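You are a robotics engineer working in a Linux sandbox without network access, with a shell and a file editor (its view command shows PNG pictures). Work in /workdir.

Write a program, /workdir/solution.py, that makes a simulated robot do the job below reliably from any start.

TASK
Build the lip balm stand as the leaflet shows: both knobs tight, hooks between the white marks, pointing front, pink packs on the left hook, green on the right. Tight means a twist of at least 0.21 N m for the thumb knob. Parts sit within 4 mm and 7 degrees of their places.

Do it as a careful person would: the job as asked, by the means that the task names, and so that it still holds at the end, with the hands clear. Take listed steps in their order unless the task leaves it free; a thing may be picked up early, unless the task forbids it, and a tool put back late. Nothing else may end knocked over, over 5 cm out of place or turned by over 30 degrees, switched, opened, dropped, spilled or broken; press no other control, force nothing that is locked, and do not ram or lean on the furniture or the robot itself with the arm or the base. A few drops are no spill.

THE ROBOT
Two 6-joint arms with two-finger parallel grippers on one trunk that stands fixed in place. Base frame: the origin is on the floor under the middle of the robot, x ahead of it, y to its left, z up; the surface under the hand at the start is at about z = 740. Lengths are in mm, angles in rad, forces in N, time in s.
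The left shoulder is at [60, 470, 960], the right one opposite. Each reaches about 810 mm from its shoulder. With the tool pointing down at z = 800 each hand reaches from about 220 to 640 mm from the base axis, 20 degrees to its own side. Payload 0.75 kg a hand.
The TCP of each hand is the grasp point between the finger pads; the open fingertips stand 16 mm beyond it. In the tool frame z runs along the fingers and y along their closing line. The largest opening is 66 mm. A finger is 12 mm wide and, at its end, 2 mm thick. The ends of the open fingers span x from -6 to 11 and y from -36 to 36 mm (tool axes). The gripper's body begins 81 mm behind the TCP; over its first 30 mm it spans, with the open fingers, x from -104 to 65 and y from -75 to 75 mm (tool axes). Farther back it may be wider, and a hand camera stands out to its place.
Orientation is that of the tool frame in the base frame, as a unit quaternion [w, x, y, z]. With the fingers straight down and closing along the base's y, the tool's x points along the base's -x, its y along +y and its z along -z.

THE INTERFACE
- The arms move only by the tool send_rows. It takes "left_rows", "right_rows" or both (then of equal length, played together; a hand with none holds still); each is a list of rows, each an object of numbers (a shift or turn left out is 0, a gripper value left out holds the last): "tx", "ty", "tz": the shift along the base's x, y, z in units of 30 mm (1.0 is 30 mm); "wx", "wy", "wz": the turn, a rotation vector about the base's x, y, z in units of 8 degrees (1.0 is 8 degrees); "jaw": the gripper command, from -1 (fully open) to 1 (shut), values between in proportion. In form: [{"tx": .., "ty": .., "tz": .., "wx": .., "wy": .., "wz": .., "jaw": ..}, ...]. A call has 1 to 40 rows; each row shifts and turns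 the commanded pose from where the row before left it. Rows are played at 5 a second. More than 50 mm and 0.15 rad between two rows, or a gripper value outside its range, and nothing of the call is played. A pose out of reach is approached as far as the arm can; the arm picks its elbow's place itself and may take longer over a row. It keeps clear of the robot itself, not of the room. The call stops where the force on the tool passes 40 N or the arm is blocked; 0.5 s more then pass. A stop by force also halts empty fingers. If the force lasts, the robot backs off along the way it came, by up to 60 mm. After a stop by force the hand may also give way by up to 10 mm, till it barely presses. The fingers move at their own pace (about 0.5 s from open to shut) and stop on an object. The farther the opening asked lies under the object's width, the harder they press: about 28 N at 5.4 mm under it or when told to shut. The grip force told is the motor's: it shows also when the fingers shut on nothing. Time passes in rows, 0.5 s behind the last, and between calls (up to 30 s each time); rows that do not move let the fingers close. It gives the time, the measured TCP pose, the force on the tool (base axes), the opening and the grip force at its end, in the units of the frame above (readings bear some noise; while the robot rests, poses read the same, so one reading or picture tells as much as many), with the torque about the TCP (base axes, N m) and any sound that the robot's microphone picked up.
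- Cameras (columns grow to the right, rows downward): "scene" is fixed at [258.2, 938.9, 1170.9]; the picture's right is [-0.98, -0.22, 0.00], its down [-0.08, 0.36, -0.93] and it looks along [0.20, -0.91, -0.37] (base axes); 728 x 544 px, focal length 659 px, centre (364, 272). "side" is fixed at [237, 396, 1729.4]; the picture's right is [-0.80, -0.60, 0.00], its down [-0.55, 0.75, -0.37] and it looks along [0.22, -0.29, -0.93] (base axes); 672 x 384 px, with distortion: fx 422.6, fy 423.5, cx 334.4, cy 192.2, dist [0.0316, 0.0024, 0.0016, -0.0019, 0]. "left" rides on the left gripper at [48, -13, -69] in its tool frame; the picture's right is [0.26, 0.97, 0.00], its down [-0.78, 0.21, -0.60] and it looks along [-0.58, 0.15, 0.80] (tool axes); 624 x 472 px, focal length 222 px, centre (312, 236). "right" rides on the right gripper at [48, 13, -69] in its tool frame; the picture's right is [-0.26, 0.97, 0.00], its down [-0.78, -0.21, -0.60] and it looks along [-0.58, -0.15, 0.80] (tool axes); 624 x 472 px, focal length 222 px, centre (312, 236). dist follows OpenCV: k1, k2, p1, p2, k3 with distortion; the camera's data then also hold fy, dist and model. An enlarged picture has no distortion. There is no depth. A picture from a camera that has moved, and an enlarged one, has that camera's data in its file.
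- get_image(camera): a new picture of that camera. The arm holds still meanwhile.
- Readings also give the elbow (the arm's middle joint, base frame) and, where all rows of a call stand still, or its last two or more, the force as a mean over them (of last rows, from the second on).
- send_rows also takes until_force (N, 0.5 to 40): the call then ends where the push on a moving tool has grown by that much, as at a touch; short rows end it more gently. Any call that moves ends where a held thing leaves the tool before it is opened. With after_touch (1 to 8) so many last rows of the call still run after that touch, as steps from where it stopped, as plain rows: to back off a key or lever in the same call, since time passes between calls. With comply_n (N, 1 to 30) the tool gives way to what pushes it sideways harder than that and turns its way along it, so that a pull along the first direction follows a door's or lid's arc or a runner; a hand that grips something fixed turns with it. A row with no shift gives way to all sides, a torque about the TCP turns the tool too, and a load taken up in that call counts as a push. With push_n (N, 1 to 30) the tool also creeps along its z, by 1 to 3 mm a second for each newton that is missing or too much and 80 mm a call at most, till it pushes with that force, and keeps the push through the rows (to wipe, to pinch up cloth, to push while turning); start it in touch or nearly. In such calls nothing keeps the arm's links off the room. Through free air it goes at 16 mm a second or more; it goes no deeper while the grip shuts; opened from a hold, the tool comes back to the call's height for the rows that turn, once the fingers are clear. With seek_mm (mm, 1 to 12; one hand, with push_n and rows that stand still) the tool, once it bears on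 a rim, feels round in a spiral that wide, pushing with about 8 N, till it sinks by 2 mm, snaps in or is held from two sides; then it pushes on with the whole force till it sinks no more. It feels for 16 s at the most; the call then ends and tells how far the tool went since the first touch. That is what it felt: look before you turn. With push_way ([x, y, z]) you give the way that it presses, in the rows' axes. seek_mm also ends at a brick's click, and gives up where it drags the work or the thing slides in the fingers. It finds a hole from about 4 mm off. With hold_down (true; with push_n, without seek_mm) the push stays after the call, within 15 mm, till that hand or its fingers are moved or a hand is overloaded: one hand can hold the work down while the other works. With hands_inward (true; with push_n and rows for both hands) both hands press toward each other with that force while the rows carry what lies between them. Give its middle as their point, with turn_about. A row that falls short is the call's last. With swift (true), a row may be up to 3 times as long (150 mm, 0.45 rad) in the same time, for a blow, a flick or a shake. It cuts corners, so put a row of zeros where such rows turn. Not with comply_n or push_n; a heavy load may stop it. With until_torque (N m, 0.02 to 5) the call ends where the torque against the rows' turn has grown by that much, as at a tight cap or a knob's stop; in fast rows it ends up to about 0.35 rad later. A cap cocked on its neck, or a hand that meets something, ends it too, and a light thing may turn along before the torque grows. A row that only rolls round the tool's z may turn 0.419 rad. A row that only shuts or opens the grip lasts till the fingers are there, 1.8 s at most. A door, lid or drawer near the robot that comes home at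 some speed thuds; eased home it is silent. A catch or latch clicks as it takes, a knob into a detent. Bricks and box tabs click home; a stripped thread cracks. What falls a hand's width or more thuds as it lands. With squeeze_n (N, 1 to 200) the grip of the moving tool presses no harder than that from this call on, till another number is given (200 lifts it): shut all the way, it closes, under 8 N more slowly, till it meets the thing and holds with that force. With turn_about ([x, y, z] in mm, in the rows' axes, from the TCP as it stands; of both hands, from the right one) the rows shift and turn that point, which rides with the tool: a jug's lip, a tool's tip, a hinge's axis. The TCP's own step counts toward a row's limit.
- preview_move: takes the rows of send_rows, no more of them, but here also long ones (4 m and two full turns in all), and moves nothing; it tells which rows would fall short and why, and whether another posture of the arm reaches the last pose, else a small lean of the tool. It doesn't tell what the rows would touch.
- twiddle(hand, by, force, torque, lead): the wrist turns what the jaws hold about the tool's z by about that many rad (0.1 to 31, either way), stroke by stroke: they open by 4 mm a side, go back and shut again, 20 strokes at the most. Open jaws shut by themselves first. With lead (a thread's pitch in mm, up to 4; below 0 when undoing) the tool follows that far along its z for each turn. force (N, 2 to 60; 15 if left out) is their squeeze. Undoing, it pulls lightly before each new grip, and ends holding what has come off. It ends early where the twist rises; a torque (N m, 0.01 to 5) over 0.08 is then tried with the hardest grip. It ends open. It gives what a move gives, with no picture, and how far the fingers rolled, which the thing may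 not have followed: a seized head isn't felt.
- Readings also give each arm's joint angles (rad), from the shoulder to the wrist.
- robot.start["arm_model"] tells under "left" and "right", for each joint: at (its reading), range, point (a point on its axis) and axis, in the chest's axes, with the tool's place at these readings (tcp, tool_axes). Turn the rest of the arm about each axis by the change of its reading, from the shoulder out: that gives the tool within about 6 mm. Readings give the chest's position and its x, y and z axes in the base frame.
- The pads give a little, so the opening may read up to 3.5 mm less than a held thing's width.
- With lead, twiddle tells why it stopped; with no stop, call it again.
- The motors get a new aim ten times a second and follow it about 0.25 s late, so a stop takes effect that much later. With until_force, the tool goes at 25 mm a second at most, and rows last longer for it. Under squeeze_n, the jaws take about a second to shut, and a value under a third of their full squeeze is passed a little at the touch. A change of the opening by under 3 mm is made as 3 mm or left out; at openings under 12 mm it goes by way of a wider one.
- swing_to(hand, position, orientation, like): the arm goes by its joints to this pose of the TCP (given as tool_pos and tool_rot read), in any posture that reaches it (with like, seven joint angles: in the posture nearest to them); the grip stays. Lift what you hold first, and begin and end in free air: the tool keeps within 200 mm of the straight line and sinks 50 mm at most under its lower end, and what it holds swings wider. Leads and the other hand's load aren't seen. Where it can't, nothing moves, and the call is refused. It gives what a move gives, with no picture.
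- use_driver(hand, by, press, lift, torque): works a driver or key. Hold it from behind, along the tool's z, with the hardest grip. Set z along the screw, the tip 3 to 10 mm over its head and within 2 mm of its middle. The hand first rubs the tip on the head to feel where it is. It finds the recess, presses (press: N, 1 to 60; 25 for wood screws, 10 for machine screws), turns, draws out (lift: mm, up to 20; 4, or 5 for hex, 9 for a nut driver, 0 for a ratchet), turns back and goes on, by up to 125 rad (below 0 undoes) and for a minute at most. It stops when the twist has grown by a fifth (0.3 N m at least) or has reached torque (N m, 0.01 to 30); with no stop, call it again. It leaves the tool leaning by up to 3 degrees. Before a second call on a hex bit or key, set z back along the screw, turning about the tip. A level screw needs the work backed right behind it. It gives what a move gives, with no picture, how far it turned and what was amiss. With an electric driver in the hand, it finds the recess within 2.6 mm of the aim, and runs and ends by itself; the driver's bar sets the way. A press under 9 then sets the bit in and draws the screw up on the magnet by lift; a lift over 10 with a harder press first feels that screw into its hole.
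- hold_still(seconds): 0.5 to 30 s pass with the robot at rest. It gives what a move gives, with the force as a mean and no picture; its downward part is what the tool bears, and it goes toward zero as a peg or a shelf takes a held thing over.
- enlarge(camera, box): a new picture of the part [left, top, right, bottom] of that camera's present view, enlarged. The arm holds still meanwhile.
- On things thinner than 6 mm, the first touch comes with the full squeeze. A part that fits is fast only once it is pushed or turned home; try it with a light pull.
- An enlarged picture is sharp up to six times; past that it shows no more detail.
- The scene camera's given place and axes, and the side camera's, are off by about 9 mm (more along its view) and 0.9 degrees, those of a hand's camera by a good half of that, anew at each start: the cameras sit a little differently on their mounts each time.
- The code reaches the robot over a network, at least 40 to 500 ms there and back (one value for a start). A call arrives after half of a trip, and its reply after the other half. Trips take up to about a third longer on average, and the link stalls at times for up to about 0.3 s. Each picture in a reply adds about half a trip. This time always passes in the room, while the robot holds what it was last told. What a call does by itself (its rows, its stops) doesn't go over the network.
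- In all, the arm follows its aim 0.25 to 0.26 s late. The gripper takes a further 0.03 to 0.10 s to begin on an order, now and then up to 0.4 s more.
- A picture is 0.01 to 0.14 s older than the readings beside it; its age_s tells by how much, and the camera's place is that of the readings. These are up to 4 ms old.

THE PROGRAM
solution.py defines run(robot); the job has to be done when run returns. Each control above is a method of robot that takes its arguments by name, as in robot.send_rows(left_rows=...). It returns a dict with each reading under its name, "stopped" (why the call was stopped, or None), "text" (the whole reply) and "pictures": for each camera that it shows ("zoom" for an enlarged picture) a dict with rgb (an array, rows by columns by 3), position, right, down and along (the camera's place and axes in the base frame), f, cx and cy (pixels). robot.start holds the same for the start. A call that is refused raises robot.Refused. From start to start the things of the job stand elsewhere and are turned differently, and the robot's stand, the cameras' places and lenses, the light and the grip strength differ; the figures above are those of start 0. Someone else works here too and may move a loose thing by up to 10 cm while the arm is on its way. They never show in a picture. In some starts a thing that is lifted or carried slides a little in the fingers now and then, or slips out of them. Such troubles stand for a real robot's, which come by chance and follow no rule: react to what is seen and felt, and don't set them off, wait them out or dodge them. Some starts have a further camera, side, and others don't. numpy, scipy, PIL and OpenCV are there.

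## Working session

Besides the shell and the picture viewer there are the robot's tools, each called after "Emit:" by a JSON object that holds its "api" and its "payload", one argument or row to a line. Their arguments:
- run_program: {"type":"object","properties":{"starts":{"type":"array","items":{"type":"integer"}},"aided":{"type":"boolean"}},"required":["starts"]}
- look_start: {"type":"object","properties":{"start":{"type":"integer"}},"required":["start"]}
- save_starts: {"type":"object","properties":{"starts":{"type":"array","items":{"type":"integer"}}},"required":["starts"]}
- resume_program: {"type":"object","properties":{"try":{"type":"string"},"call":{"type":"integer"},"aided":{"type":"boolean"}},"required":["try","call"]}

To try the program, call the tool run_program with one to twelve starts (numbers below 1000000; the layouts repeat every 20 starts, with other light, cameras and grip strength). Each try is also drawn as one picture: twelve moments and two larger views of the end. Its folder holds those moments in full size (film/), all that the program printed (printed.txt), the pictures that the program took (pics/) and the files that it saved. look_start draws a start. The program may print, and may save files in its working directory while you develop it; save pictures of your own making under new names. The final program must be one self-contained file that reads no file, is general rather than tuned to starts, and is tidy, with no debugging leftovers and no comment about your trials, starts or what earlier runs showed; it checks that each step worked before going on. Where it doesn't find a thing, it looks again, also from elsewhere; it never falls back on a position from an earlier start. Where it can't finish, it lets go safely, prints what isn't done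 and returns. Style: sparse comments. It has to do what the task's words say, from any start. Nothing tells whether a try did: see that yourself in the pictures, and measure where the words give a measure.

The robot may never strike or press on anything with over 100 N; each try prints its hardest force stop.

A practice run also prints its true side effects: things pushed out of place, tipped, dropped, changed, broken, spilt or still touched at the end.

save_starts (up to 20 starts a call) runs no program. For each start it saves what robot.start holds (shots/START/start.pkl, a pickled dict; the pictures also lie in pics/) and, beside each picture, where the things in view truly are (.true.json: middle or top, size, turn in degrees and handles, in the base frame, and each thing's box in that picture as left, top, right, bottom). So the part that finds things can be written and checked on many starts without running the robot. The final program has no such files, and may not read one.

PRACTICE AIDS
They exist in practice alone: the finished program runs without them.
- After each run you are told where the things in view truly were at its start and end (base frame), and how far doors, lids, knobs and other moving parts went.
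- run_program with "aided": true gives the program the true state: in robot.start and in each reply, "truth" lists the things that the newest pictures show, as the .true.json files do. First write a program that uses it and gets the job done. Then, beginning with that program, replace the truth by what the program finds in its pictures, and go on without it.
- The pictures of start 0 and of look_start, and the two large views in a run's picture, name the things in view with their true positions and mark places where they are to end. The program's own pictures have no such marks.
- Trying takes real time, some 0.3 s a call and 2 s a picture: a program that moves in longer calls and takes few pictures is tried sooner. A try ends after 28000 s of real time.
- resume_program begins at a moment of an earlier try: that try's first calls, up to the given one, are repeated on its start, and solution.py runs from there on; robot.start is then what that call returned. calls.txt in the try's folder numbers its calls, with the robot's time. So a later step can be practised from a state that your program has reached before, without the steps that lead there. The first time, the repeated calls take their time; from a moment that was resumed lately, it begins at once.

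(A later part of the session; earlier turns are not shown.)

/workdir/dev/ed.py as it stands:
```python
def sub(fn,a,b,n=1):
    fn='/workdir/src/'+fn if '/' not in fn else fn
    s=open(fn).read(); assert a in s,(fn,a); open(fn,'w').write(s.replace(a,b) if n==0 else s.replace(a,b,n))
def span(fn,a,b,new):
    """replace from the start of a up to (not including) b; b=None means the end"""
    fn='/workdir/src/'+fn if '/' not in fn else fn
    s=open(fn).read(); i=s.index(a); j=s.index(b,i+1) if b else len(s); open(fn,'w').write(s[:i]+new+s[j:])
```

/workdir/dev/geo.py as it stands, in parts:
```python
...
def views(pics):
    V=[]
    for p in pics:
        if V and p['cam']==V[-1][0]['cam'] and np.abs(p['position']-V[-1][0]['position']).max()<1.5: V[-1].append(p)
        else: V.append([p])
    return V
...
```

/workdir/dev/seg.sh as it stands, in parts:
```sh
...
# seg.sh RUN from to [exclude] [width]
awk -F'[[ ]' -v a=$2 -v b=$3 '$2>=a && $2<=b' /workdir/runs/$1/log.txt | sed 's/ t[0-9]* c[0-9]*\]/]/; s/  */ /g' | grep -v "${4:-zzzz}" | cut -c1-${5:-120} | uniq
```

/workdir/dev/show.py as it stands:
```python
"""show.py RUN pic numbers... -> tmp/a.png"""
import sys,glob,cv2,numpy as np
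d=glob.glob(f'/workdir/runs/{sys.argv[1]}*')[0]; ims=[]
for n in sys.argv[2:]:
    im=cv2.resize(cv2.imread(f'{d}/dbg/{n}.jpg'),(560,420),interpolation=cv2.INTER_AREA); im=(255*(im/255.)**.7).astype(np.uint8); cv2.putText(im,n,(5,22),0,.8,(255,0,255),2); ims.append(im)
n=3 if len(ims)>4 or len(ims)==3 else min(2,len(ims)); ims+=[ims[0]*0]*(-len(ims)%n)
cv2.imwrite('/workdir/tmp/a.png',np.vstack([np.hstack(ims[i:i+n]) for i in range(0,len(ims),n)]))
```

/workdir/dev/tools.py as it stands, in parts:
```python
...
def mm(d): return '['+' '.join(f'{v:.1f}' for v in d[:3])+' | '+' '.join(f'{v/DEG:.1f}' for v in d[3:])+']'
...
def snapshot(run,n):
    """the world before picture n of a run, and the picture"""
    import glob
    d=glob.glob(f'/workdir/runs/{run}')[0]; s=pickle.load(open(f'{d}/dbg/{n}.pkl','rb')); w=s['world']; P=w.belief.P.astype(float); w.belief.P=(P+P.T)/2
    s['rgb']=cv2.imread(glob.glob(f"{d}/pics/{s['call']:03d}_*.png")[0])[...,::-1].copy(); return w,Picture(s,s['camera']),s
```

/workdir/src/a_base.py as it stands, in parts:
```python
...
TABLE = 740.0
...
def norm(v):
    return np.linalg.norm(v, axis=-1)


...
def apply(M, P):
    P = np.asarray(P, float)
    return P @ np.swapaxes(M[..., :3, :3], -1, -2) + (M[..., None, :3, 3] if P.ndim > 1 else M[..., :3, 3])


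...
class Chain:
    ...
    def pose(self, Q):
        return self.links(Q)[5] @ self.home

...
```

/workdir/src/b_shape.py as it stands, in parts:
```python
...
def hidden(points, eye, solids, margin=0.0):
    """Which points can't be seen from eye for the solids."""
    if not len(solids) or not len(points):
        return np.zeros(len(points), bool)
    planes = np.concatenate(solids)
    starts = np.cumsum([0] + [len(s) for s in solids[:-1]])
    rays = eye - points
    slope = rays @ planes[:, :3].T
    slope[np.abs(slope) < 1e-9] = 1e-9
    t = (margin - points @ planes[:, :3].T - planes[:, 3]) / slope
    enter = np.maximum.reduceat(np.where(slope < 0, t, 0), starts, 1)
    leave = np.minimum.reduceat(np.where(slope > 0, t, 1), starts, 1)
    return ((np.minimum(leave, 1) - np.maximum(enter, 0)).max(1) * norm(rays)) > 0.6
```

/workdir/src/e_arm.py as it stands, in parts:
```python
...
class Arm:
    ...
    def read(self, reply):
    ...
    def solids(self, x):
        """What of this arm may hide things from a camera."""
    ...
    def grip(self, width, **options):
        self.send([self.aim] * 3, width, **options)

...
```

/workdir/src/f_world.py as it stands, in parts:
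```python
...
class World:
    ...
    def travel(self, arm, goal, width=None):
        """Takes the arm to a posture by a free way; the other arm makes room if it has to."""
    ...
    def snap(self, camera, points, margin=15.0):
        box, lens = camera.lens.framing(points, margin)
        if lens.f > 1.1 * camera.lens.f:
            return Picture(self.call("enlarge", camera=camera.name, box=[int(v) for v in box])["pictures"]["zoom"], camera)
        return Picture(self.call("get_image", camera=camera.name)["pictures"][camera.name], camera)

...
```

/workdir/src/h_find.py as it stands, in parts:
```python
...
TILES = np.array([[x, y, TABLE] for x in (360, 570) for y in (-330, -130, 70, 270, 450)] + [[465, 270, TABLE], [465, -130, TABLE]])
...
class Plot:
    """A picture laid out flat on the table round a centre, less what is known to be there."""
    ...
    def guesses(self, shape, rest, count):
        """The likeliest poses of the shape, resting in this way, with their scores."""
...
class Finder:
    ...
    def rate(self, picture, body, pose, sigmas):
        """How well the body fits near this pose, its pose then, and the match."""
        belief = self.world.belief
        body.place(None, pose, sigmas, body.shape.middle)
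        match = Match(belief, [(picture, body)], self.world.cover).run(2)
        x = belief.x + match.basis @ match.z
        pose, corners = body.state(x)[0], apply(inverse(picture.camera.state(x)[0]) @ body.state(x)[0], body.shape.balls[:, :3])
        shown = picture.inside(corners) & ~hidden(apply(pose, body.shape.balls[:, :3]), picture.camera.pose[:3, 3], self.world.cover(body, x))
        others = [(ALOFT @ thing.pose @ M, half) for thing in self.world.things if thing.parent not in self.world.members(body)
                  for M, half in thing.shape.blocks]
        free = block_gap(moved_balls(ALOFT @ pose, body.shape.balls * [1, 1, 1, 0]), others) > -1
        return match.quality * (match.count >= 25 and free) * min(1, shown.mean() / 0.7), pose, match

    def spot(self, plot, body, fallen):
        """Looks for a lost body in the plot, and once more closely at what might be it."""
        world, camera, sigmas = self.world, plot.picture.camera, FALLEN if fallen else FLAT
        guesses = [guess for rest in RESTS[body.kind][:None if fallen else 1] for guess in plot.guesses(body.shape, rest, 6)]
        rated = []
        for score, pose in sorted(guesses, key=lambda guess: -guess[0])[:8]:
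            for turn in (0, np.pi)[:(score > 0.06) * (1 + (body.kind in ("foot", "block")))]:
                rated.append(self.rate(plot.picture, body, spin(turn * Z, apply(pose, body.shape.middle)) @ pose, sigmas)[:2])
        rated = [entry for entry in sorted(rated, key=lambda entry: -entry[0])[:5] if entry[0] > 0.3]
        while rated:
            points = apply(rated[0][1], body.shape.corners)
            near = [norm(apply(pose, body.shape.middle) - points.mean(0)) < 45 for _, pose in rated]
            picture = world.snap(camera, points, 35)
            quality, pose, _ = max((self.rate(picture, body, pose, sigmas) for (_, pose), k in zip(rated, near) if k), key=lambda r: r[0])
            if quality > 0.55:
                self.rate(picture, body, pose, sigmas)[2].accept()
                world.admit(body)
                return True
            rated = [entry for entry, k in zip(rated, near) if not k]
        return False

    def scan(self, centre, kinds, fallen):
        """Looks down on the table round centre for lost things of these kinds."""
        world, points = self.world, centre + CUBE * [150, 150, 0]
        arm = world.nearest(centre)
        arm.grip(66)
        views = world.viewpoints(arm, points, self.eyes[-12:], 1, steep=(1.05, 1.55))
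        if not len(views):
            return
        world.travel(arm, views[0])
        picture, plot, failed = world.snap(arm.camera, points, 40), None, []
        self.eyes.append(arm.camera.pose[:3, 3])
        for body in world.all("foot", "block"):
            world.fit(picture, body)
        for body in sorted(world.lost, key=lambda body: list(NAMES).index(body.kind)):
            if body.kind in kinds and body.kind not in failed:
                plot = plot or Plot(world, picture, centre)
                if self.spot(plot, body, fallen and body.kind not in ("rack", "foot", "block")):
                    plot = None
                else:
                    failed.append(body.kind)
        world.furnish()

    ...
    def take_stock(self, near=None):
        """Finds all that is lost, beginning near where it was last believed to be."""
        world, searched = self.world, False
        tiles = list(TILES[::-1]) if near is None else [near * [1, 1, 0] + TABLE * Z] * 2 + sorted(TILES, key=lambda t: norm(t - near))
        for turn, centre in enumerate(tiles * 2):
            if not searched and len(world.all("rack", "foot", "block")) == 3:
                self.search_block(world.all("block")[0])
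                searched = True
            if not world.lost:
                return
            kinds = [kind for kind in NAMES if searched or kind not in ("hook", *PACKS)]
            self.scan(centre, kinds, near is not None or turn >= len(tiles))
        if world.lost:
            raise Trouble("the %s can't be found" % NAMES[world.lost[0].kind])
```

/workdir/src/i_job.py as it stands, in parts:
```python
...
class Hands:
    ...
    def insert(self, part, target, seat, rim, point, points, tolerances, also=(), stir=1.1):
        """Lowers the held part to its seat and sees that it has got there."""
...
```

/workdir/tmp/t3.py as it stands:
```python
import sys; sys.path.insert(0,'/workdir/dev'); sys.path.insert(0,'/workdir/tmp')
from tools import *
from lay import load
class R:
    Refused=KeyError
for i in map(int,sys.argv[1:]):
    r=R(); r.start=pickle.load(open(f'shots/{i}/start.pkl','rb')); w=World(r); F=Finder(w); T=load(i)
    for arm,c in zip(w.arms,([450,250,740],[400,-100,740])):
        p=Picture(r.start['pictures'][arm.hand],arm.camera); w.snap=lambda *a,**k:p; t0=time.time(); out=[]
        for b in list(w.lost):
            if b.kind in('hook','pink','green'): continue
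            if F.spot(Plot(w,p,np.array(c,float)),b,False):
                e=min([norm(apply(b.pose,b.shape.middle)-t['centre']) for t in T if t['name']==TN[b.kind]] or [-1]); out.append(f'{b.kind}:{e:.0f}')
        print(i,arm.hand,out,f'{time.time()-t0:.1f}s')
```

```bash
cd /workdir; python3 - <<'E'
import sys; sys.path.insert(0,'/workdir/dev')
from ed import *
sub('h_find.py','''            points = apply(rated[0][1], body.shape.corners)
            near = [norm(apply(pose, body.shape.middle) - points.mean(0)) < 45 for _, pose in rated]
            picture = world.snap(camera, points, 35)
''','''            middles = np.array([apply(pose, body.shape.middle) for _, pose in rated])
            near, picture = norm(middles - middles[0]) < 45, world.snap(camera, apply(rated[0][1], body.shape.corners), 35)
''')
E
export OMP_NUM_THREADS=1; python3 tmp/t3.py 13
```

```text
13 left ['foot:6', 'bar:3', 'post:8', 'post:308'] 3.1s
13 right ['block:16'] 1.6s
```

Emit:
{"api": "run_program", "payload": {
  "starts": [0,4,13,7],
  "aided": true
}}

```text
start 0: the program ran to its end; ended at 87 s after 85 calls; force stops 0; side effects: none; picture: runs/025_start0/film.png
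truly, at the start (base frame, mm): stand foot middle [512.0, 185.0, 764.0], turned 170.0 degrees; square post middle [547.0, 328.0, 748.0], turned -93.0 degrees; square post middle [543.0, 402.0, 748.0], turned -101.0 degrees; cross bar middle [342.0, 163.0, 750.0], turned -91.0 degrees; display hook middle [572.0, -56.0, 787.0], turned -83.0 degrees; lip balm pack middle [375.0, -80.0, 801.0], turned -83.0 degrees; lip balm pack middle [449.0, -156.0, 801.0], turned -83.0 degrees; display hook middle [582.0, -140.0, 787.0], turned -83.0 degrees; lip balm pack middle [385.0, -163.0, 801.0], turned -83.0 degrees; lip balm pack middle [439.0, -72.0, 801.0], turned -83.0 degrees; thumb knob middle [313.0, 332.0, 750.0], turned 64.0 degrees; thumb knob middle [355.0, 405.0, 750.0], turned 56.0 degrees; lotion pump middle [398.0, 484.0, 815.0], turned 0.0 degrees; lotion pump middle [473.0, 484.0, 815.0], turned 0.0 degrees; lotion pump middle [548.0, 484.0, 815.0], turned 0.0 degrees; pump rack middle [473.0, 490.0, 785.0], turned -90.0 degrees
truly, at the end (base frame, mm): stand foot middle [512.0, 185.0, 764.0], turned 170.0 degrees; square post middle [547.0, 328.0, 748.0], turned -93.0 degrees; square post middle [543.0, 402.0, 748.0], turned -101.0 degrees; cross bar middle [342.0, 163.0, 750.0], turned -91.0 degrees; display hook middle [572.0, -56.0, 787.0], turned -83.0 degrees; lip balm pack middle [375.0, -80.0, 801.0], turned -83.0 degrees; lip balm pack middle [449.0, -156.0, 801.0], turned -83.0 degrees; display hook middle [582.0, -140.0, 787.0], turned -83.0 degrees; lip balm pack middle [385.0, -163.0, 801.0], turned -83.0 degrees; lip balm pack middle [439.0, -72.0, 801.0], turned -83.0 degrees; thumb knob middle [313.0, 332.0, 750.0], turned 64.0 degrees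; thumb knob middle [355.0, 405.0, 750.0], turned 56.0 degrees; lotion pump middle [548.0, 484.0, 815.0], turned 0.0 degrees; lotion pump middle [473.0, 484.0, 815.0], turned 0.0 degrees; lotion pump middle [398.0, 484.0, 815.0], turned 0.0 degrees; pump rack middle [473.0, 490.0, 785.0], turned -90.0 degrees

start 4: the program ran to its end; ended at 1267 s after 756 calls; force stops 0; side effects: none; picture: runs/025_start4/film.png
truly, at the start (base frame, mm): stand foot middle [510.0, 170.0, 764.0], turned 95.0 degrees; square post middle [520.0, 315.0, 748.0], turned -90.0 degrees; square post middle [491.0, 412.0, 748.0], turned -88.0 degrees; cross bar middle [323.0, 33.0, 750.0], turned -100.0 degrees; display hook middle [634.0, -105.0, 787.0], turned -112.0 degrees; lip balm pack middle [449.0, -32.0, 801.0], turned -112.0 degrees; lip balm pack middle [478.0, -134.0, 801.0], turned -112.0 degrees; display hook middle [603.0, -183.0, 787.0], turned -112.0 degrees; lip balm pack middle [418.0, -110.0, 801.0], turned -112.0 degrees; lip balm pack middle [510.0, -56.0, 801.0], turned -112.0 degrees; thumb knob middle [315.0, 268.0, 750.0], turned 70.0 degrees; thumb knob middle [325.0, 346.0, 750.0], turned 85.0 degrees; parts block middle [547.0, -116.0, 768.0], turned -112.0 degrees
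truly, at the end (base frame, mm): stand foot middle [510.0, 170.0, 764.0], turned 95.0 degrees; square post middle [520.0, 315.0, 748.0], turned -90.0 degrees; square post middle [491.0, 412.0, 748.0], turned -88.0 degrees; cross bar middle [323.0, 33.0, 750.0], turned -100.0 degrees; display hook middle [634.0, -105.0, 787.0], turned -112.0 degrees; lip balm pack middle [449.0, -32.0, 801.0], turned -112.0 degrees; lip balm pack middle [478.0, -134.0, 801.0], turned -112.0 degrees; display hook middle [603.0, -183.0, 787.0], turned -112.0 degrees; lip balm pack middle [418.0, -110.0, 801.0], turned -112.0 degrees; lip balm pack middle [510.0, -56.0, 801.0], turned -112.0 degrees; thumb knob middle [315.0, 268.0, 750.0], turned 70.0 degrees; thumb knob middle [325.0, 346.0, 750.0], turned 85.0 degrees; lotion pump middle [398.0, 484.0, 815.0], turned 0.0 degrees; lotion pump middle [473.0, 484.0, 815.0], turned 0.0 degrees; lotion pump middle [548.0, 484.0, 815.0], turned 0.0 degrees; pump rack middle [473.0, 490.0, 785.0], turned -90.0 degrees
Trying again: the pump rack can't be found
Trying again: the pump rack can't be found
Trying again: the pump rack can't be found
Trying again: the pump rack can't be found
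Trying again: the pump rack can't be found
Trying again: the pump rack can't be found
Trying again: the pump rack can't be found
Trying again: the pump rack can't be found
Not done: left post, right post, cross bar, left knob, right knob, left hook, right hook, rear pink pack, rear green pack, front pink pack, front green pack

start 13: the program ran to its end; ended at 109 s after 106 calls; force stops 0; side effects: none; picture: runs/025_start13/film.png
truly, at the start (base frame, mm): stand foot middle [481.0, 138.0, 764.0], turned -90.0 degrees; square post middle [525.0, 284.0, 748.0], turned -88.0 degrees; square post middle [522.0, 413.0, 748.0], turned -101.0 degrees; cross bar middle [329.0, 123.0, 750.0], turned 94.0 degrees; display hook middle [526.0, -94.0, 787.0], turned -104.0 degrees; lip balm pack middle [333.0, -46.0, 801.0], turned -104.0 degrees; lip balm pack middle [376.0, -143.0, 801.0], turned -104.0 degrees; display hook middle [505.0, -175.0, 787.0], turned -104.0 degrees; lip balm pack middle [313.0, -127.0, 801.0], turned -104.0 degrees; lip balm pack middle [396.0, -61.0, 801.0], turned -104.0 degrees; thumb knob middle [371.0, 328.0, 750.0], turned -58.0 degrees; thumb knob middle [322.0, 397.0, 750.0], turned -138.0 degrees; parts block middle [441.0, -116.0, 768.0], turned -104.0 degrees; lotion pump middle [398.0, 484.0, 815.0], turned 0.0 degrees; lotion pump middle [473.0, 484.0, 815.0], turned 0.0 degrees; lotion pump middle [548.0, 484.0, 815.0], turned 0.0 degrees
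truly, at the end (base frame, mm): stand foot middle [481.0, 138.0, 764.0], turned -90.0 degrees; square post middle [525.0, 284.0, 748.0], turned -88.0 degrees; square post middle [522.0, 413.0, 748.0], turned -101.0 degrees; cross bar middle [329.0, 123.0, 750.0], turned 94.0 degrees; display hook middle [526.0, -94.0, 787.0], turned -104.0 degrees; lip balm pack middle [333.0, -46.0, 801.0], turned -104.0 degrees; lip balm pack middle [376.0, -143.0, 801.0], turned -104.0 degrees; display hook middle [505.0, -175.0, 787.0], turned -104.0 degrees; lip balm pack middle [313.0, -127.0, 801.0], turned -104.0 degrees; lip balm pack middle [396.0, -61.0, 801.0], turned -104.0 degrees; thumb knob middle [371.0, 328.0, 750.0], turned -58.0 degrees; thumb knob middle [322.0, 397.0, 750.0], turned -138.0 degrees; lotion pump middle [398.0, 484.0, 815.0], turned 0.0 degrees; lotion pump middle [473.0, 484.0, 815.0], turned 0.0 degrees; lotion pump middle [548.0, 484.0, 815.0], turned 0.0 degrees; pump rack middle [473.0, 490.0, 785.0], turned -90.0 degrees

start 7: the program ran to its end; ended at 98 s after 86 calls; force stops 0; side effects: none; picture: runs/025_start7/film.png
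truly, at the start (base frame, mm): stand foot middle [548.0, 169.0, 764.0], turned -92.0 degrees; square post middle [520.0, 315.0, 748.0], turned -90.0 degrees; square post middle [495.0, 390.0, 748.0], turned -96.0 degrees; cross bar middle [350.0, 153.0, 750.0], turned -58.0 degrees; display hook middle [556.0, -22.0, 787.0], turned -94.0 degrees; lip balm pack middle [358.0, -10.0, 801.0], turned -94.0 degrees; lip balm pack middle [418.0, -98.0, 801.0], turned -94.0 degrees; display hook middle [551.0, -106.0, 787.0], turned -94.0 degrees; lip balm pack middle [353.0, -94.0, 801.0], turned -94.0 degrees; lip balm pack middle [423.0, -14.0, 801.0], turned -94.0 degrees; thumb knob middle [337.0, 292.0, 750.0], turned 111.0 degrees; thumb knob middle [317.0, 417.0, 750.0], turned 104.0 degrees; lotion pump middle [398.0, 484.0, 815.0], turned 0.0 degrees; lotion pump middle [473.0, 484.0, 815.0], turned 0.0 degrees; lotion pump middle [548.0, 484.0, 815.0], turned 0.0 degrees; pump rack middle [473.0, 490.0, 785.0], turned -90.0 degrees
truly, at the end (base frame, mm): stand foot middle [548.0, 169.0, 764.0], turned -92.0 degrees; square post middle [520.0, 315.0, 748.0], turned -90.0 degrees; square post middle [495.0, 390.0, 748.0], turned -96.0 degrees; cross bar middle [350.0, 153.0, 750.0], turned -58.0 degrees; display hook middle [556.0, -22.0, 787.0], turned -94.0 degrees; lip balm pack middle [358.0, -10.0, 801.0], turned -94.0 degrees; lip balm pack middle [418.0, -98.0, 801.0], turned -94.0 degrees; display hook middle [551.0, -106.0, 787.0], turned -94.0 degrees; lip balm pack middle [353.0, -94.0, 801.0], turned -94.0 degrees; lip balm pack middle [423.0, -14.0, 801.0], turned -94.0 degrees; thumb knob middle [337.0, 292.0, 750.0], turned 111.0 degrees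; thumb knob middle [317.0, 417.0, 750.0], turned 104.0 degrees; lotion pump middle [548.0, 484.0, 815.0], turned 0.0 degrees; lotion pump middle [473.0, 484.0, 815.0], turned 0.0 degrees; lotion pump middle [398.0, 484.0, 815.0], turned 0.0 degrees; parts block middle [477.0, -60.0, 768.0], turned -94.0 degrees
```

```bash
cd /workdir; for s in 0 13 7; do echo == $s; grep -h "SCAN\|FOUND\|PROBE\|END" runs/025_start$s/log.txt | sed 's/  */ /g' | cut -c1-110; done; echo == 4; grep -h "SCAN\|FOUND\|PROBE\|rack" runs/025_start4/log.txt | sed 's/  */ /g' | cut -c1-110 | head -32
```

```text
== 0
[8 t7 c1] SCAN [ 465. -130. 740.] ['rack', 'foot', 'block', 'bar', 'knob', 'knob', 'post', 'post']
[16 t12 c4] FOUND block [ 495. -104.1 740. ] -83.8 [-6. 2.9 -0.1]
[17 t12 c5] SCAN [465. 270. 740.] ['rack', 'foot', 'bar', 'knob', 'knob', 'post', 'post']
[21 t20 c7] FOUND foot [508.9 180.7 740. ] 167.3 [-3.1 -4.3 0. ]
[24 t20 c8] FOUND post [440.6 421.3 748.1] 76.6 [ 6.6 -6.6 -0. ]
[25 t20 c8] FOUND post [439.9 331.9 748.1] 85.0 [ 4.4 -5.9 -0.1]
[25 t20 c8] SCAN [570. 450. 740.] ['rack', 'bar', 'knob', 'knob']
[32 t30 c10] SCAN [570. 270. 740.] ['rack', 'bar', 'knob', 'knob']
[36 t36 c10] FOUND rack [473.5 487.2 739.9] -0.3 None
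[37 t36 c11] FOUND bar [341.6 160.9 740. ] -91.3 [-0.4 -2.1 -0. ]
[41 t36 c12] PROBE hook on block True
[42 t36 c12] PROBE hook on block True
[43 t36 c12] PROBE pink on block True
[44 t36 c12] PROBE green on block True
[45 t36 c12] PROBE green on block True
[46 t36 c12] PROBE pink on block True
[46 t36 c12] SCAN [570. 70. 740.] ['knob', 'knob']
[49 t44 c13] SCAN [ 570. -130. 740.] ['knob', 'knob']
[52 t48 c13] SCAN [ 570. -330. 740.] ['knob', 'knob']
[55 t52 c14] SCAN [360. 450. 740.] ['knob', 'knob']
[61 t56 c14] SCAN [360. 270. 740.] ['knob', 'knob']
[66 t62 c15] SCAN [360. 70. 740.] ['knob', 'knob']
[69 t67 c15] SCAN [ 360. -130. 740.] ['knob', 'knob']
[72 t72 c16] SCAN [ 360. -330. 740.] ['knob', 'knob']
[77 t76 c16] SCAN [ 465. -130. 740.] ['knob', 'knob']
[80 t80 c17] SCAN [465. 270. 740.] ['knob', 'knob']
[84 t85 c17] FOUND knob [310.5 330.5 735.8] -47.6 [-2.8 -1.5 -3.7]
[85 t85 c18] FOUND knob [352.5 404.6 735. ] 170.2 [-3. -0.6 -4.5]
[85 t85 c18] END
== 13
[8 t7 c1] SCAN [ 465. -130. 740.] ['rack', 'foot', 'block', 'bar', 'knob', 'knob', 'post', 'post']
[14 t11 c3] FOUND block [ 461.6 -122.1 740. ] -106.2 [20.6 -6.1 -0. ]
[15 t11 c4] SCAN [465. 270. 740.] ['rack', 'foot', 'bar', 'knob', 'knob', 'post', 'post']
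[19 t19 c5] FOUND rack [494.8 489.7 740. ] 175.9 None
[20 t19 c6] FOUND foot [484.1 134.7 740. ] -93.4 [ 3.1 -3.3 -0. ]
[23 t19 c7] FOUND post [426.3 280.4 748.1] 88.6 [13.3 -6.3 -0.1]
[24 t19 c8] FOUND post [434.1 437.5 748. ] 75.2 [20.4 -4.1 -0. ]
[25 t19 c8] PROBE hook on block True
[26 t19 c8] PROBE hook on block True
[27 t19 c9] PROBE pink on block True
[28 t19 c9] PROBE green on block True
[29 t19 c9] PROBE green on block True
[30 t19 c9] PROBE pink on block True
[30 t19 c9] SCAN [570. 450. 740.] ['bar', 'knob', 'knob']
[38 t29 c11] SCAN [570. 270. 740.] ['bar', 'knob', 'knob']
[43 t34 c12] SCAN [570. 70. 740.] ['bar', 'knob', 'knob']
[47 t39 c12] SCAN [ 570. -130. 740.] ['bar', 'knob', 'knob']
[50 t44 c13] SCAN [ 570. -330. 740.] ['bar', 'knob', 'knob']
[53 t48 c14] SCAN [360. 450. 740.] ['bar', 'knob', 'knob']
[59 t54 c15] SCAN [360. 270. 740.] ['bar', 'knob', 'knob']
[65 t58 c16] SCAN [360. 70. 740.] ['bar', 'knob', 'knob']
[69 t64 c17] FOUND bar [342.2 120.9 740. ] 93.7 [13.2 -2.1 -0. ]
[69 t64 c17] SCAN [ 360. -130. 740.] ['knob', 'knob']
[72 t69 c18] SCAN [ 360. -330. 740.] ['knob', 'knob']
[76 t73 c18] SCAN [ 465. -130. 740.] ['knob', 'knob']
[77 t75 c18] SCAN [465. 270. 740.] ['knob', 'knob']
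[81 t79 c19] FOUND knob [386.2 327.1 734.9] -91.5 [15. -0.3 -4.7]
[82 t79 c20] SCAN [570. 450. 740.] ['knob']
[87 t86 c21] SCAN [570. 270. 740.] ['knob']
[92 t90 c21] SCAN [570. 70. 740.] ['knob']
[95 t95 c22] SCAN [ 570. -130. 740.] ['knob']
[98 t100 c23] SCAN [ 570. -330. 740.] ['knob']
[102 t104 c23] SCAN [360. 450. 740.] ['knob']
[106 t109 c24] FOUND knob [338.9 392.8 734.3] -78.4 [16.3 -4.4 -5.2]
[106 t109 c24] END
== 7
[8 t7 c1] SCAN [ 465. -130. 740.] ['rack', 'foot', 'block', 'bar', 'knob', 'knob', 'post', 'post']
[15 t12 c4] FOUND block [473. -59.9 740. ] -91.3 [-4. 0.1 -0. ]
[17 t12 c5] SCAN [465. 270. 740.] ['rack', 'foot', 'bar', 'knob', 'knob', 'post', 'post']
[21 t21 c6] FOUND rack [470. 493.8 740. ] 179.6 None
[22 t21 c7] FOUND foot [550.3 173.7 740. ] -91.2 [ 2.4 4.7 -0. ]
[23 t21 c8] FOUND post [408.4 316.9 748.1] 91.6 [ 0.4 5. -0.1]
[24 t21 c8] FOUND post [380.6 404.5 748. ] 85.1 [-2.8 5. -0.1]
[25 t21 c9] PROBE hook on block True
[26 t21 c9] PROBE hook on block True
[27 t21 c9] PROBE pink on block True
[28 t21 c9] PROBE green on block True
[29 t21 c9] PROBE green on block True
[30 t21 c10] PROBE pink on block True
[30 t21 c10] SCAN [570. 450. 740.] ['bar', 'knob', 'knob']
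[34 t33 c10] SCAN [570. 270. 740.] ['bar', 'knob', 'knob']
[40 t38 c12] SCAN [570. 70. 740.] ['bar', 'knob', 'knob']
[45 t45 c13] SCAN [ 570. -130. 740.] ['bar', 'knob', 'knob']
[48 t50 c13] SCAN [ 570. -330. 740.] ['bar', 'knob', 'knob']
[54 t55 c14] SCAN [360. 450. 740.] ['bar', 'knob', 'knob']
[62 t62 c16] SCAN [360. 270. 740.] ['bar', 'knob', 'knob']
[66 t69 c17] FOUND bar [348.8 154.7 740.1] -58.0 [-1.2 1.7 0.1]
[68 t69 c17] SCAN [360. 70. 740.] ['knob', 'knob']
[71 t76 c17] SCAN [ 360. -130. 740.] ['knob', 'knob']
[74 t81 c18] SCAN [ 360. -330. 740.] ['knob', 'knob']
[78 t86 c18] SCAN [ 465. -130. 740.] ['knob', 'knob']
[81 t91 c19] SCAN [465. 270. 740.] ['knob', 'knob']
[85 t96 c20] FOUND knob [333.9 294.1 737.1] -93.7 [-3.5 2. -2.4]
[86 t96 c20] FOUND knob [314.8 419.6 738.9] -44.5 [-2.7 2.7 -0.6]
[86 t96 c20] END
== 4
[8 t8 c1] SCAN [ 465. -130. 740.] ['rack', 'foot', 'block', 'bar', 'knob', 'knob', 'post', 'post']
[11 t12 c1] rate pic5 rack q0.31 [ 568. -187. 806.] [-0. 0. 1.] [-1. 0.3 -0. ]
[14 t12 c3] FOUND block [ 555.9 -128.7 740. ] -112.3 [ 8.9 -12.7 -0.1]
[14 t12 c4] SCAN [465. 270. 740.] ['rack', 'foot', 'bar', 'knob', 'knob', 'post', 'post']
[17 t21 c5] SCAN [570. 450. 740.] ['rack', 'foot', 'bar', 'knob', 'knob', 'post', 'post']
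[20 t27 c6] SCAN [570. 270. 740.] ['rack', 'foot', 'bar', 'knob', 'knob', 'post', 'post']
[23 t32 c7] SCAN [570. 70. 740.] ['rack', 'foot', 'bar', 'knob', 'knob', 'post', 'post']
[26 t37 c8] SCAN [ 570. -130. 740.] ['rack', 'foot', 'bar', 'knob', 'knob', 'post', 'post']
[29 t42 c9] rate pic13 rack q0.45 [ 536. -166. 806.] [-0. 0. 1.] [-0.9 0.4 -0. ]
[30 t42 c9] rate pic14 rack q0.45 [ 535. -166. 806.] [0. 0. 1.] [-0.9 0.4 -0. ]
[30 t42 c10] SCAN [ 570. -330. 740.] ['rack', 'foot', 'bar', 'knob', 'knob', 'post', 'post']
[34 t49 c12] SCAN [360. 450. 740.] ['rack', 'foot', 'bar', 'knob', 'knob', 'post', 'post']
[37 t58 c13] SCAN [360. 270. 740.] ['rack', 'foot', 'bar', 'knob', 'knob', 'post', 'post']
[40 t65 c14] SCAN [360. 70. 740.] ['rack', 'foot', 'bar', 'knob', 'knob', 'post', 'post']
[43 t69 c15] SCAN [ 360. -130. 740.] ['rack', 'foot', 'bar', 'knob', 'knob', 'post', 'post']
[47 t74 c17] FOUND bar [332.9 28.5 740. ] 79.8 [ 9.9 -4.5 -0. ]
[48 t74 c17] SCAN [ 360. -330. 740.] ['rack', 'foot', 'knob', 'knob', 'post', 'post']
[52 t81 c19] SCAN [ 465. -130. 740.] ['rack', 'foot', 'knob', 'knob', 'post', 'post']
[55 t89 c20] rate pic25 rack q0.34 [ 526. -172. 807.] [-0. -0. 1.] [ 0.9 -0.4 -0. ]
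[55 t89 c20] rate pic25 rack q0.31 [ 510. -162. 807.] [-0. -0. 1.] [-0.9 0.4 -0. ]
[55 t89 c20] rate pic25 rack q0.32 [ 543. -177. 807.] [-0. -0. 1.] [-0.9 0.4 0. ]
[56 t89 c20] rate pic26 rack q0.35 [ 526. -170. 806.] [-0. -0. 1.] [ 0.9 -0.4 -0. ]
[56 t89 c20] rate pic26 rack q0.34 [ 544. -177. 806.] [-0. -0. 1.] [-0.9 0.4 -0. ]
[56 t89 c20] rate pic26 rack q0.32 [ 512. -163. 807.] [-0. -0. 1.] [-0.9 0.4 -0. ]
[57 t89 c21] SCAN [465. 270. 740.] ['rack', 'foot', 'knob', 'knob', 'post', 'post']
[60 t96 c22] SCAN [570. 450. 740.] ['rack', 'foot', 'knob', 'knob', 'post', 'post']
[63 t102 c23] SCAN [570. 270. 740.] ['rack', 'foot', 'knob', 'knob', 'post', 'post']
[66 t108 c24] SCAN [570. 70. 740.] ['rack', 'foot', 'knob', 'knob', 'post', 'post']
[69 t114 c25] SCAN [ 570. -130. 740.] ['rack', 'foot', 'knob', 'knob', 'post', 'post']
[73 t128 c26] rate pic32 rack q0.31 [452. -27. 806.] [ 0. -0. 1.] [ 0.3 -1. -0. ]
[73 t128 c26] rate pic32 rack q0.30 [ 590. -130. 806.] [ 0. -0. 1.] [ 0.9 -0.4 -0. ]
[76 t128 c27] SCAN [ 570. -330. 740.] ['rack', 'foot', 'knob', 'knob', 'post', 'post']
```

```bash
cd /workdir; head -22 runs/025_start4/log.txt | cut -c1-150; python3 dev/show.py 025_start4 1 2 5 8 9 10
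```

```text
[1 t2 c0]  grip left 36 -> 36.0
[2 t2 c0]   pic1 left x2.6 fingera q0.86 n268 z2.4 d[-0.2 2.5 6.9 | -0.5 0.3 0.1]
[3 t4 c0]  grip left 64 -> 64.0
[4 t4 c1]   pic2 left x2.6 fingera q0.92 n239 z0.9 d[0.1 -0.1 0.8 | -0.1 0.0 0.0]
[5 t6 c1]  grip right 36 -> 36.0
[6 t6 c1]   pic3 right x2.6 fingera q0.90 n269 z1.8 d[1.3 -6.8 -1.7 | -0.0 0.2 0.2]
[7 t8 c1]  grip right 64 -> 64.0
[8 t8 c1]   pic4 right x2.4 fingera q0.94 n232 z0.8 d[0.1 0.2 -0.2 | 0.0 0.1 -0.0]
[8 t8 c1] SCAN [ 465. -130.  740.] ['rack', 'foot', 'block', 'bar', 'knob', 'knob', 'post', 'post']
[9 t10 c1]  grip right 66 -> 64.0
[10 t12 c1]  travel right [402. -87. 993.] err [-0.4 -0.7 -3.0 | -0.4 -0.0 -0.1]
[11 t12 c1]    rate pic5 rack q0.31 [ 568. -187.  806.] [-0.  0.  1.] [-1.   0.3 -0. ]
[12 t12 c2]    rate pic5 foot q0.31 [ 576. -137.  764.] [-0.  0.  1.] [-0.9  0.4 -0. ]
[13 t12 c3]    rate pic5 block q0.65 [ 545. -127.  768.] [0. 0. 1.] [-0.4 -0.9  0. ]
[13 t12 c3]    rate pic5 block q0.45 [ 541. -127.  768.] [-0.  0.  1.] [ 0.4  0.9 -0. ]
[13 t12 c3]    rate pic5 block q0.44 [ 560. -134.  768.] [-0.  0.  1.] [ 0.4  0.9 -0. ]
[13 t12 c3]    rate pic5 block q0.65 [ 561. -134.  768.] [-0.  0.  1.] [-0.4 -0.9  0. ]
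[13 t12 c3]    rate pic5 block q0.43 [ 619. -157.  768.] [0. 0. 1.] [-0.4 -0.9  0. ]
[13 t12 c3]    rate pic5 block q0.40 [ 619. -157.  768.] [ 0. -0.  1.] [ 0.4  0.9 -0. ]
[13 t12 c3]    rate pic5 block q0.31 [ 577. -145.  768.] [ 0. -0.  1.] [0.4 0.9 0. ]
[13 t12 c3]    rate pic5 block q0.64 [ 572. -140.  768.] [-0.  0.  1.] [-0.4 -0.9  0. ]
[13 t12 c3]    rate pic5 block q0.45 [ 515. -124.  768.] [-0. -0.  1.] [0.3 0.9 0. ]
```

View /workdir/tmp/a.png

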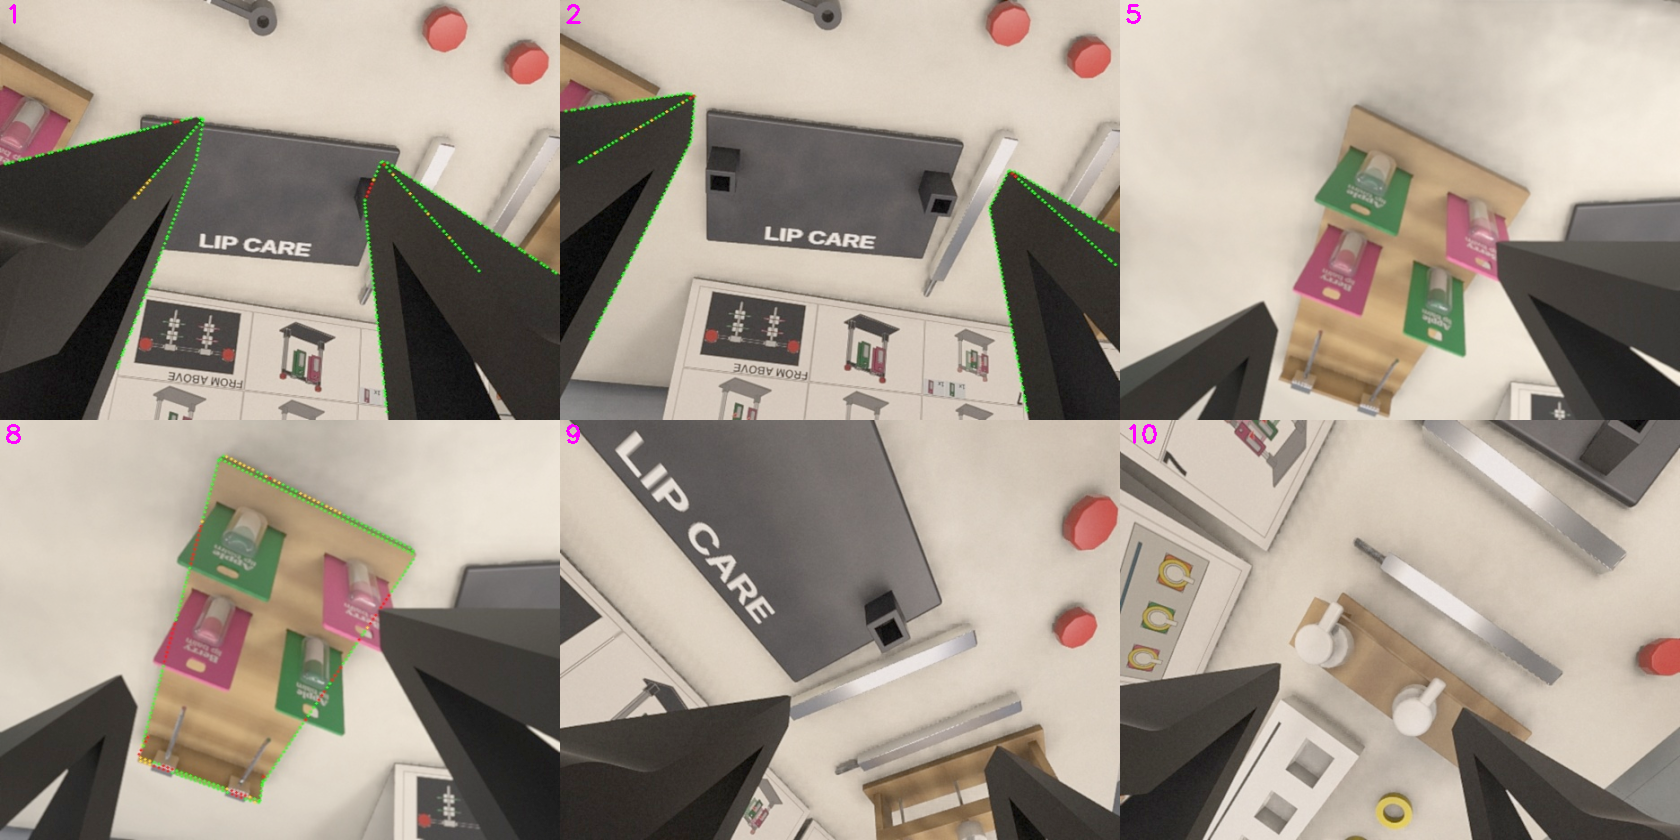

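```bash
cd /workdir; export OMP_NUM_THREADS=1; cat > tmp/t4.py <<'E'
import sys; sys.path.insert(0,'/workdir/dev')
from tools import *
w,p,s=snapshot(sys.argv[1],int(sys.argv[2])); F=Finder(w); P=Plot(w,p,s['points'].mean(0)); print(p.camera.pose[:3,2:].T,p.open if 0 else P.open.mean())
for kind in sys.argv[3:]:
    b=[b for b in w.lost if b.kind==kind][0]
    for sc,M in P.guesses(b.shape,RESTS[kind][0],3):
        q,N,m=F.rate(p,b,M,FLAT); print(kind,round(sc,3),apply(M,b.shape.middle).round(),M[:3,0].round(1),'q',round(q,2),round(m.quality,2),m.count,mm(gap(M,N)),round(norm(m.z),1))
print([(t['name'],t['centre']) for t in s['truth']])
E
python3 tmp/t4.py 025_start4 9 foot post knob
```

```text
Traceback (most recent call last):
  File "/workdir/tmp/t4.py", line 3, in <module>
    w,p,s=snapshot(sys.argv[1],int(sys.argv[2])); F=Finder(w); P=Plot(w,p,s['points'].mean(0)); print(p.camera.pose[:3,2:].T,p.open if 0 else P.open.mean())
          ~~~~~~~~^^^^^^^^^^^^^^^^^^^^^^^^^^^^^^
  File "/workdir/dev/tools.py", line 65, in snapshot
    s['rgb']=cv2.imread(glob.glob(f"{d}/pics/{s['call']:03d}_*.png")[0])[...,::-1].copy(); return w,Picture(s,s['camera']),s
                        ~~~~~~~~~~~~~~~~~~~~~~~~~~~~~~~~~~~~~~~~~~~~^^^
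IndexError: list index out of range
```

```bash
cd /workdir; ls runs/025_start4/pics | grep png | head -30 | tr '\n' ' '; ls runs/025_start4/pics | wc -l; ls runs/025_start4/dbg | wc -l; sed -n 14,20p runs/025_start4/calls.txt | cut -c1-150; du -sh runs/025_start4
```

```text
000_left.png 000_right.png 000_scene.png 000_side.png 002_zoom.png 004_zoom.png 007_zoom.png 009_zoom.png 013_zoom.png 014_zoom.png 015_zoom.png 016_zoom.png 020_zoom.png 024_zoom.png 028_zoom.png 032_zoom.png 035_zoom.png 036_zoom.png 041_zoom.png 042_zoom.png 046_zoom.png 050_zoom.png 053_zoom.png 057_zoom.png 058_zoom.png 059_zoom.png 063_zoom.png 064_zoom.png 068_zoom.png 069_zoom.png 630
622
14 15.5 s enlarge
15 18.1 s send_rows
16 20.9 s send_rows
17 21.1 s enlarge
18 23.4 s send_rows
19 27.1 s send_rows
20 27.3 s enlarge
167M	runs/025_start4
```

```bash
cd /workdir; export OMP_NUM_THREADS=1; python3 - <<'E'
s=open('dev/tools.py').read()
s=s.replace('''cv2.imread(glob.glob(f"{d}/pics/{s['call']:03d}_*.png")[0])''','''cv2.imread(sorted((f for f in glob.glob(f"{d}/pics/*.png") if '/000_' not in f),key=lambda f:int(f.split('/')[-1].split('_')[0]))[n-1])''')
open('dev/tools.py','w').write(s)
E
python3 tmp/t4.py 025_start4 9 foot post knob
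```

```text
[[   0.2     0.65   -0.73]
 [ 446.26  157.84 1038.1 ]] 0.0
foot 0.0 [195.   0. 764.] [1. 0. 0.] q 0.0 0.0 0 [0.0 0.0 0.0 | 0.0 0.0 0.0] 0.0
foot 0.0 [210.   0. 764.] [1. 0. 0.] q 0.0 0.0 0 [0.0 0.0 0.0 | 0.0 0.0 0.0] 0.0
foot 0.0 [225.   0. 764.] [1. 0. 0.] q 0.0 0.0 0 [0.0 0.0 0.0 | 0.0 0.0 0.0] 0.0
post 0.0 [195.   0. 748.] [1. 0. 0.] q 0.0 0.0 0 [0.0 0.0 0.0 | 0.0 0.0 0.0] 0.0
post 0.0 [210.   0. 748.] [1. 0. 0.] q 0.0 0.0 0 [0.0 0.0 0.0 | 0.0 0.0 0.0] 0.0
post 0.0 [225.   0. 748.] [1. 0. 0.] q 0.0 0.0 0 [0.0 0.0 0.0 | 0.0 0.0 0.0] 0.0
knob 0.0 [195.   0. 750.] [1. 0. 0.] q 0.0 0.0 0 [0.0 0.0 0.0 | 0.0 0.0 0.0] 0.0
knob 0.0 [210.   0. 750.] [1. 0. 0.] q 0.0 0.0 0 [0.0 0.0 0.0 | 0.0 0.0 0.0] 0.0
knob 0.0 [225.   0. 750.] [1. 0. 0.] q 0.0 0.0 0 [0.0 0.0 0.0 | 0.0 0.0 0.0] 0.0
[('stand foot', [510.0, 170.0, 764.0]), ('square post', [520.0, 315.0, 748.0]), ('square post', [491.0, 412.0, 748.0]), ('cross bar', [323.0, 33.0, 750.0]), ('display hook', [634.0, -105.0, 787.0]), ('lip balm pack', [449.0, -32.0, 801.0]), ('lip balm pack', [478.0, -134.0, 801.0]), ('display hook', [603.0, -183.0, 787.0]), ('lip balm pack', [418.0, -110.0, 801.0]), ('lip balm pack', [510.0, -56.0, 801.0]), ('thumb knob', [315.0, 268.0, 750.0]), ('thumb knob', [325.0, 346.0, 750.0]), ('parts block', [547.0, -116.0, 768.0]), ('lotion pump', [473.0, 484.0, 815.0]), ('lotion pump', [398.0, 484.0, 815.0]), ('lotion pump', [548.0, 484.0, 815.0])]
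```

```bash
cd /workdir; export OMP_NUM_THREADS=1; python3 - <<'E'
import sys; sys.path.insert(0,'/workdir/dev')
from ed import *
sub('b_shape.py','''    """Which points can't be seen from eye for the solids."""''','''    """Which points can't be seen from eye for the solids; the camera's own housing doesn't count."""''')
sub('b_shape.py','return ((np.minimum(leave, 1) - np.maximum(enter, 0)).max(1) * norm(rays)) > 0.6','return (np.minimum(leave, 1 - 20 / norm(rays)[:, None]) - np.maximum(enter, 0)).max(1) * norm(rays) > 0.6')
f='h_find.py'
span(f,'TILES =','FLAT,','''TILES = [np.array([x, y, TABLE]) for x, ys in ((450, (270, -130)), (360, (330, 70, 480, -200)), (570, (400, 150, -100, -330))) for y in ys]
''')
sub(f,'tiles = list(TILES[::-1]) if near','tiles = TILES if near')
sub(f,'world.snap(arm.camera, points, 40)','world.snap(arm.camera, points, 100)')
sub(f,'(match.count >= 25 and free)','(match.count >= 12 and free)')
sub(f,'        arm.grip(66)\n','')
sub(f,'world.travel(arm, views[0])','world.travel(arm, views[0], 66)')
E
python3 tmp/t4.py 025_start4 9 foot post knob | cut -c1-130 | head -10;  python3 tmp/t4.py 025_start4 10 rack post knob | cut -c1-130 | head -10
```

```text
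[[   0.2     0.65   -0.73]
 [ 446.26  157.84 1038.1 ]] 0.82424474
foot 0.305 [498. 348. 764.] [0. 1. 0.] q 0.33 0.33 295 [1.1 1.0 0.0 | -0.0 0.0 2.1] 2.1
foot 0.304 [504. 150. 764.] [-0.1  1.   0. ] q 0.83 0.88 206 [0.3 11.0 0.0 | -0.0 0.0 -1.4] 4.1
foot 0.282 [582. 252. 764.] [0. 1. 0.] q 0.21 0.21 279 [-4.1 3.3 -0.0 | -0.0 -0.0 2.4] 2.9
post 0.392 [462. 423. 748.] [0. 1. 0.] q 0.61 0.61 134 [4.3 -7.1 0.0 | -0.0 0.0 3.4] 2.6
post 0.386 [465. 408. 748.] [-0.1 -1.   0. ] q 0.35 0.35 133 [1.8 3.4 -0.0 | -0.0 0.0 1.4] 0.9
post 0.386 [477. 381. 748.] [-0.  1.  0.] q 0.61 0.61 137 [2.6 2.0 0.0 | -0.0 0.0 1.0] 2.3
knob 0.746 [306. 249. 750.] [ 0.7 -0.7  0. ] q 0.62 0.62 51 [-3.5 6.8 -0.0 | -0.0 -0.0 -0.3] 3.3
knob 0.693 [318. 324. 750.] [ 0.7 -0.7  0. ] q 0.7 0.7 40 [-6.2 7.9 -0.0 | -0.0 -0.0 1.2] 3.7
[[  -0.01    0.28   -0.96]
 [ 492.16  458.73 1056.76]] 0.81243885
rack 0.223 [507. 474. 806.] [-1. -0.  0.] q 0.44 0.44 139 [0.8 -8.6 -0.0 | 0.0 0.0 2.6] 3.1
rack 0.222 [489. 441. 806.] [-1. -0.  0.] q 0.51 0.51 136 [-0.1 2.0 -0.0 | -0.0 0.0 0.7] 1.2
rack 0.22 [474. 441. 806.] [-1.  -0.1  0. ] q 0.44 0.44 120 [-0.7 2.0 -0.0 | -0.0 0.0 -0.8] 1.1
post 0.534 [507. 402. 748.] [-0.1  1.   0. ] q 0.47 0.47 162 [-1.7 10.8 0.0 | -0.0 -0.0 -2.5] 2.3
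post 0.398 [480. 456. 748.] [ 0.1 -1.   0. ] q 0.45 0.45 109 [0.8 -2.4 0.0 | 0.0 -0.0 -1.0] 0.6
post 0.37 [513. 459. 748.] [-0.1  1.   0. ] q 0.57 0.57 95 [-3.3 3.7 0.0 | 0.0 -0.0 -1.8] 2.0
knob 0.541 [336. 327. 750.] [ 0.9 -0.4  0. ] q 0.79 0.79 35 [-2.5 1.9 -0.0 | -0.0 -0.0 0.9] 1.5
knob 0.495 [414. 603. 750.] [-0.4 -0.9  0. ] q 0.4 0.4 30 [-0.8 -1.6 0.0 | 0.0 -0.0 0.8] 0.9
```

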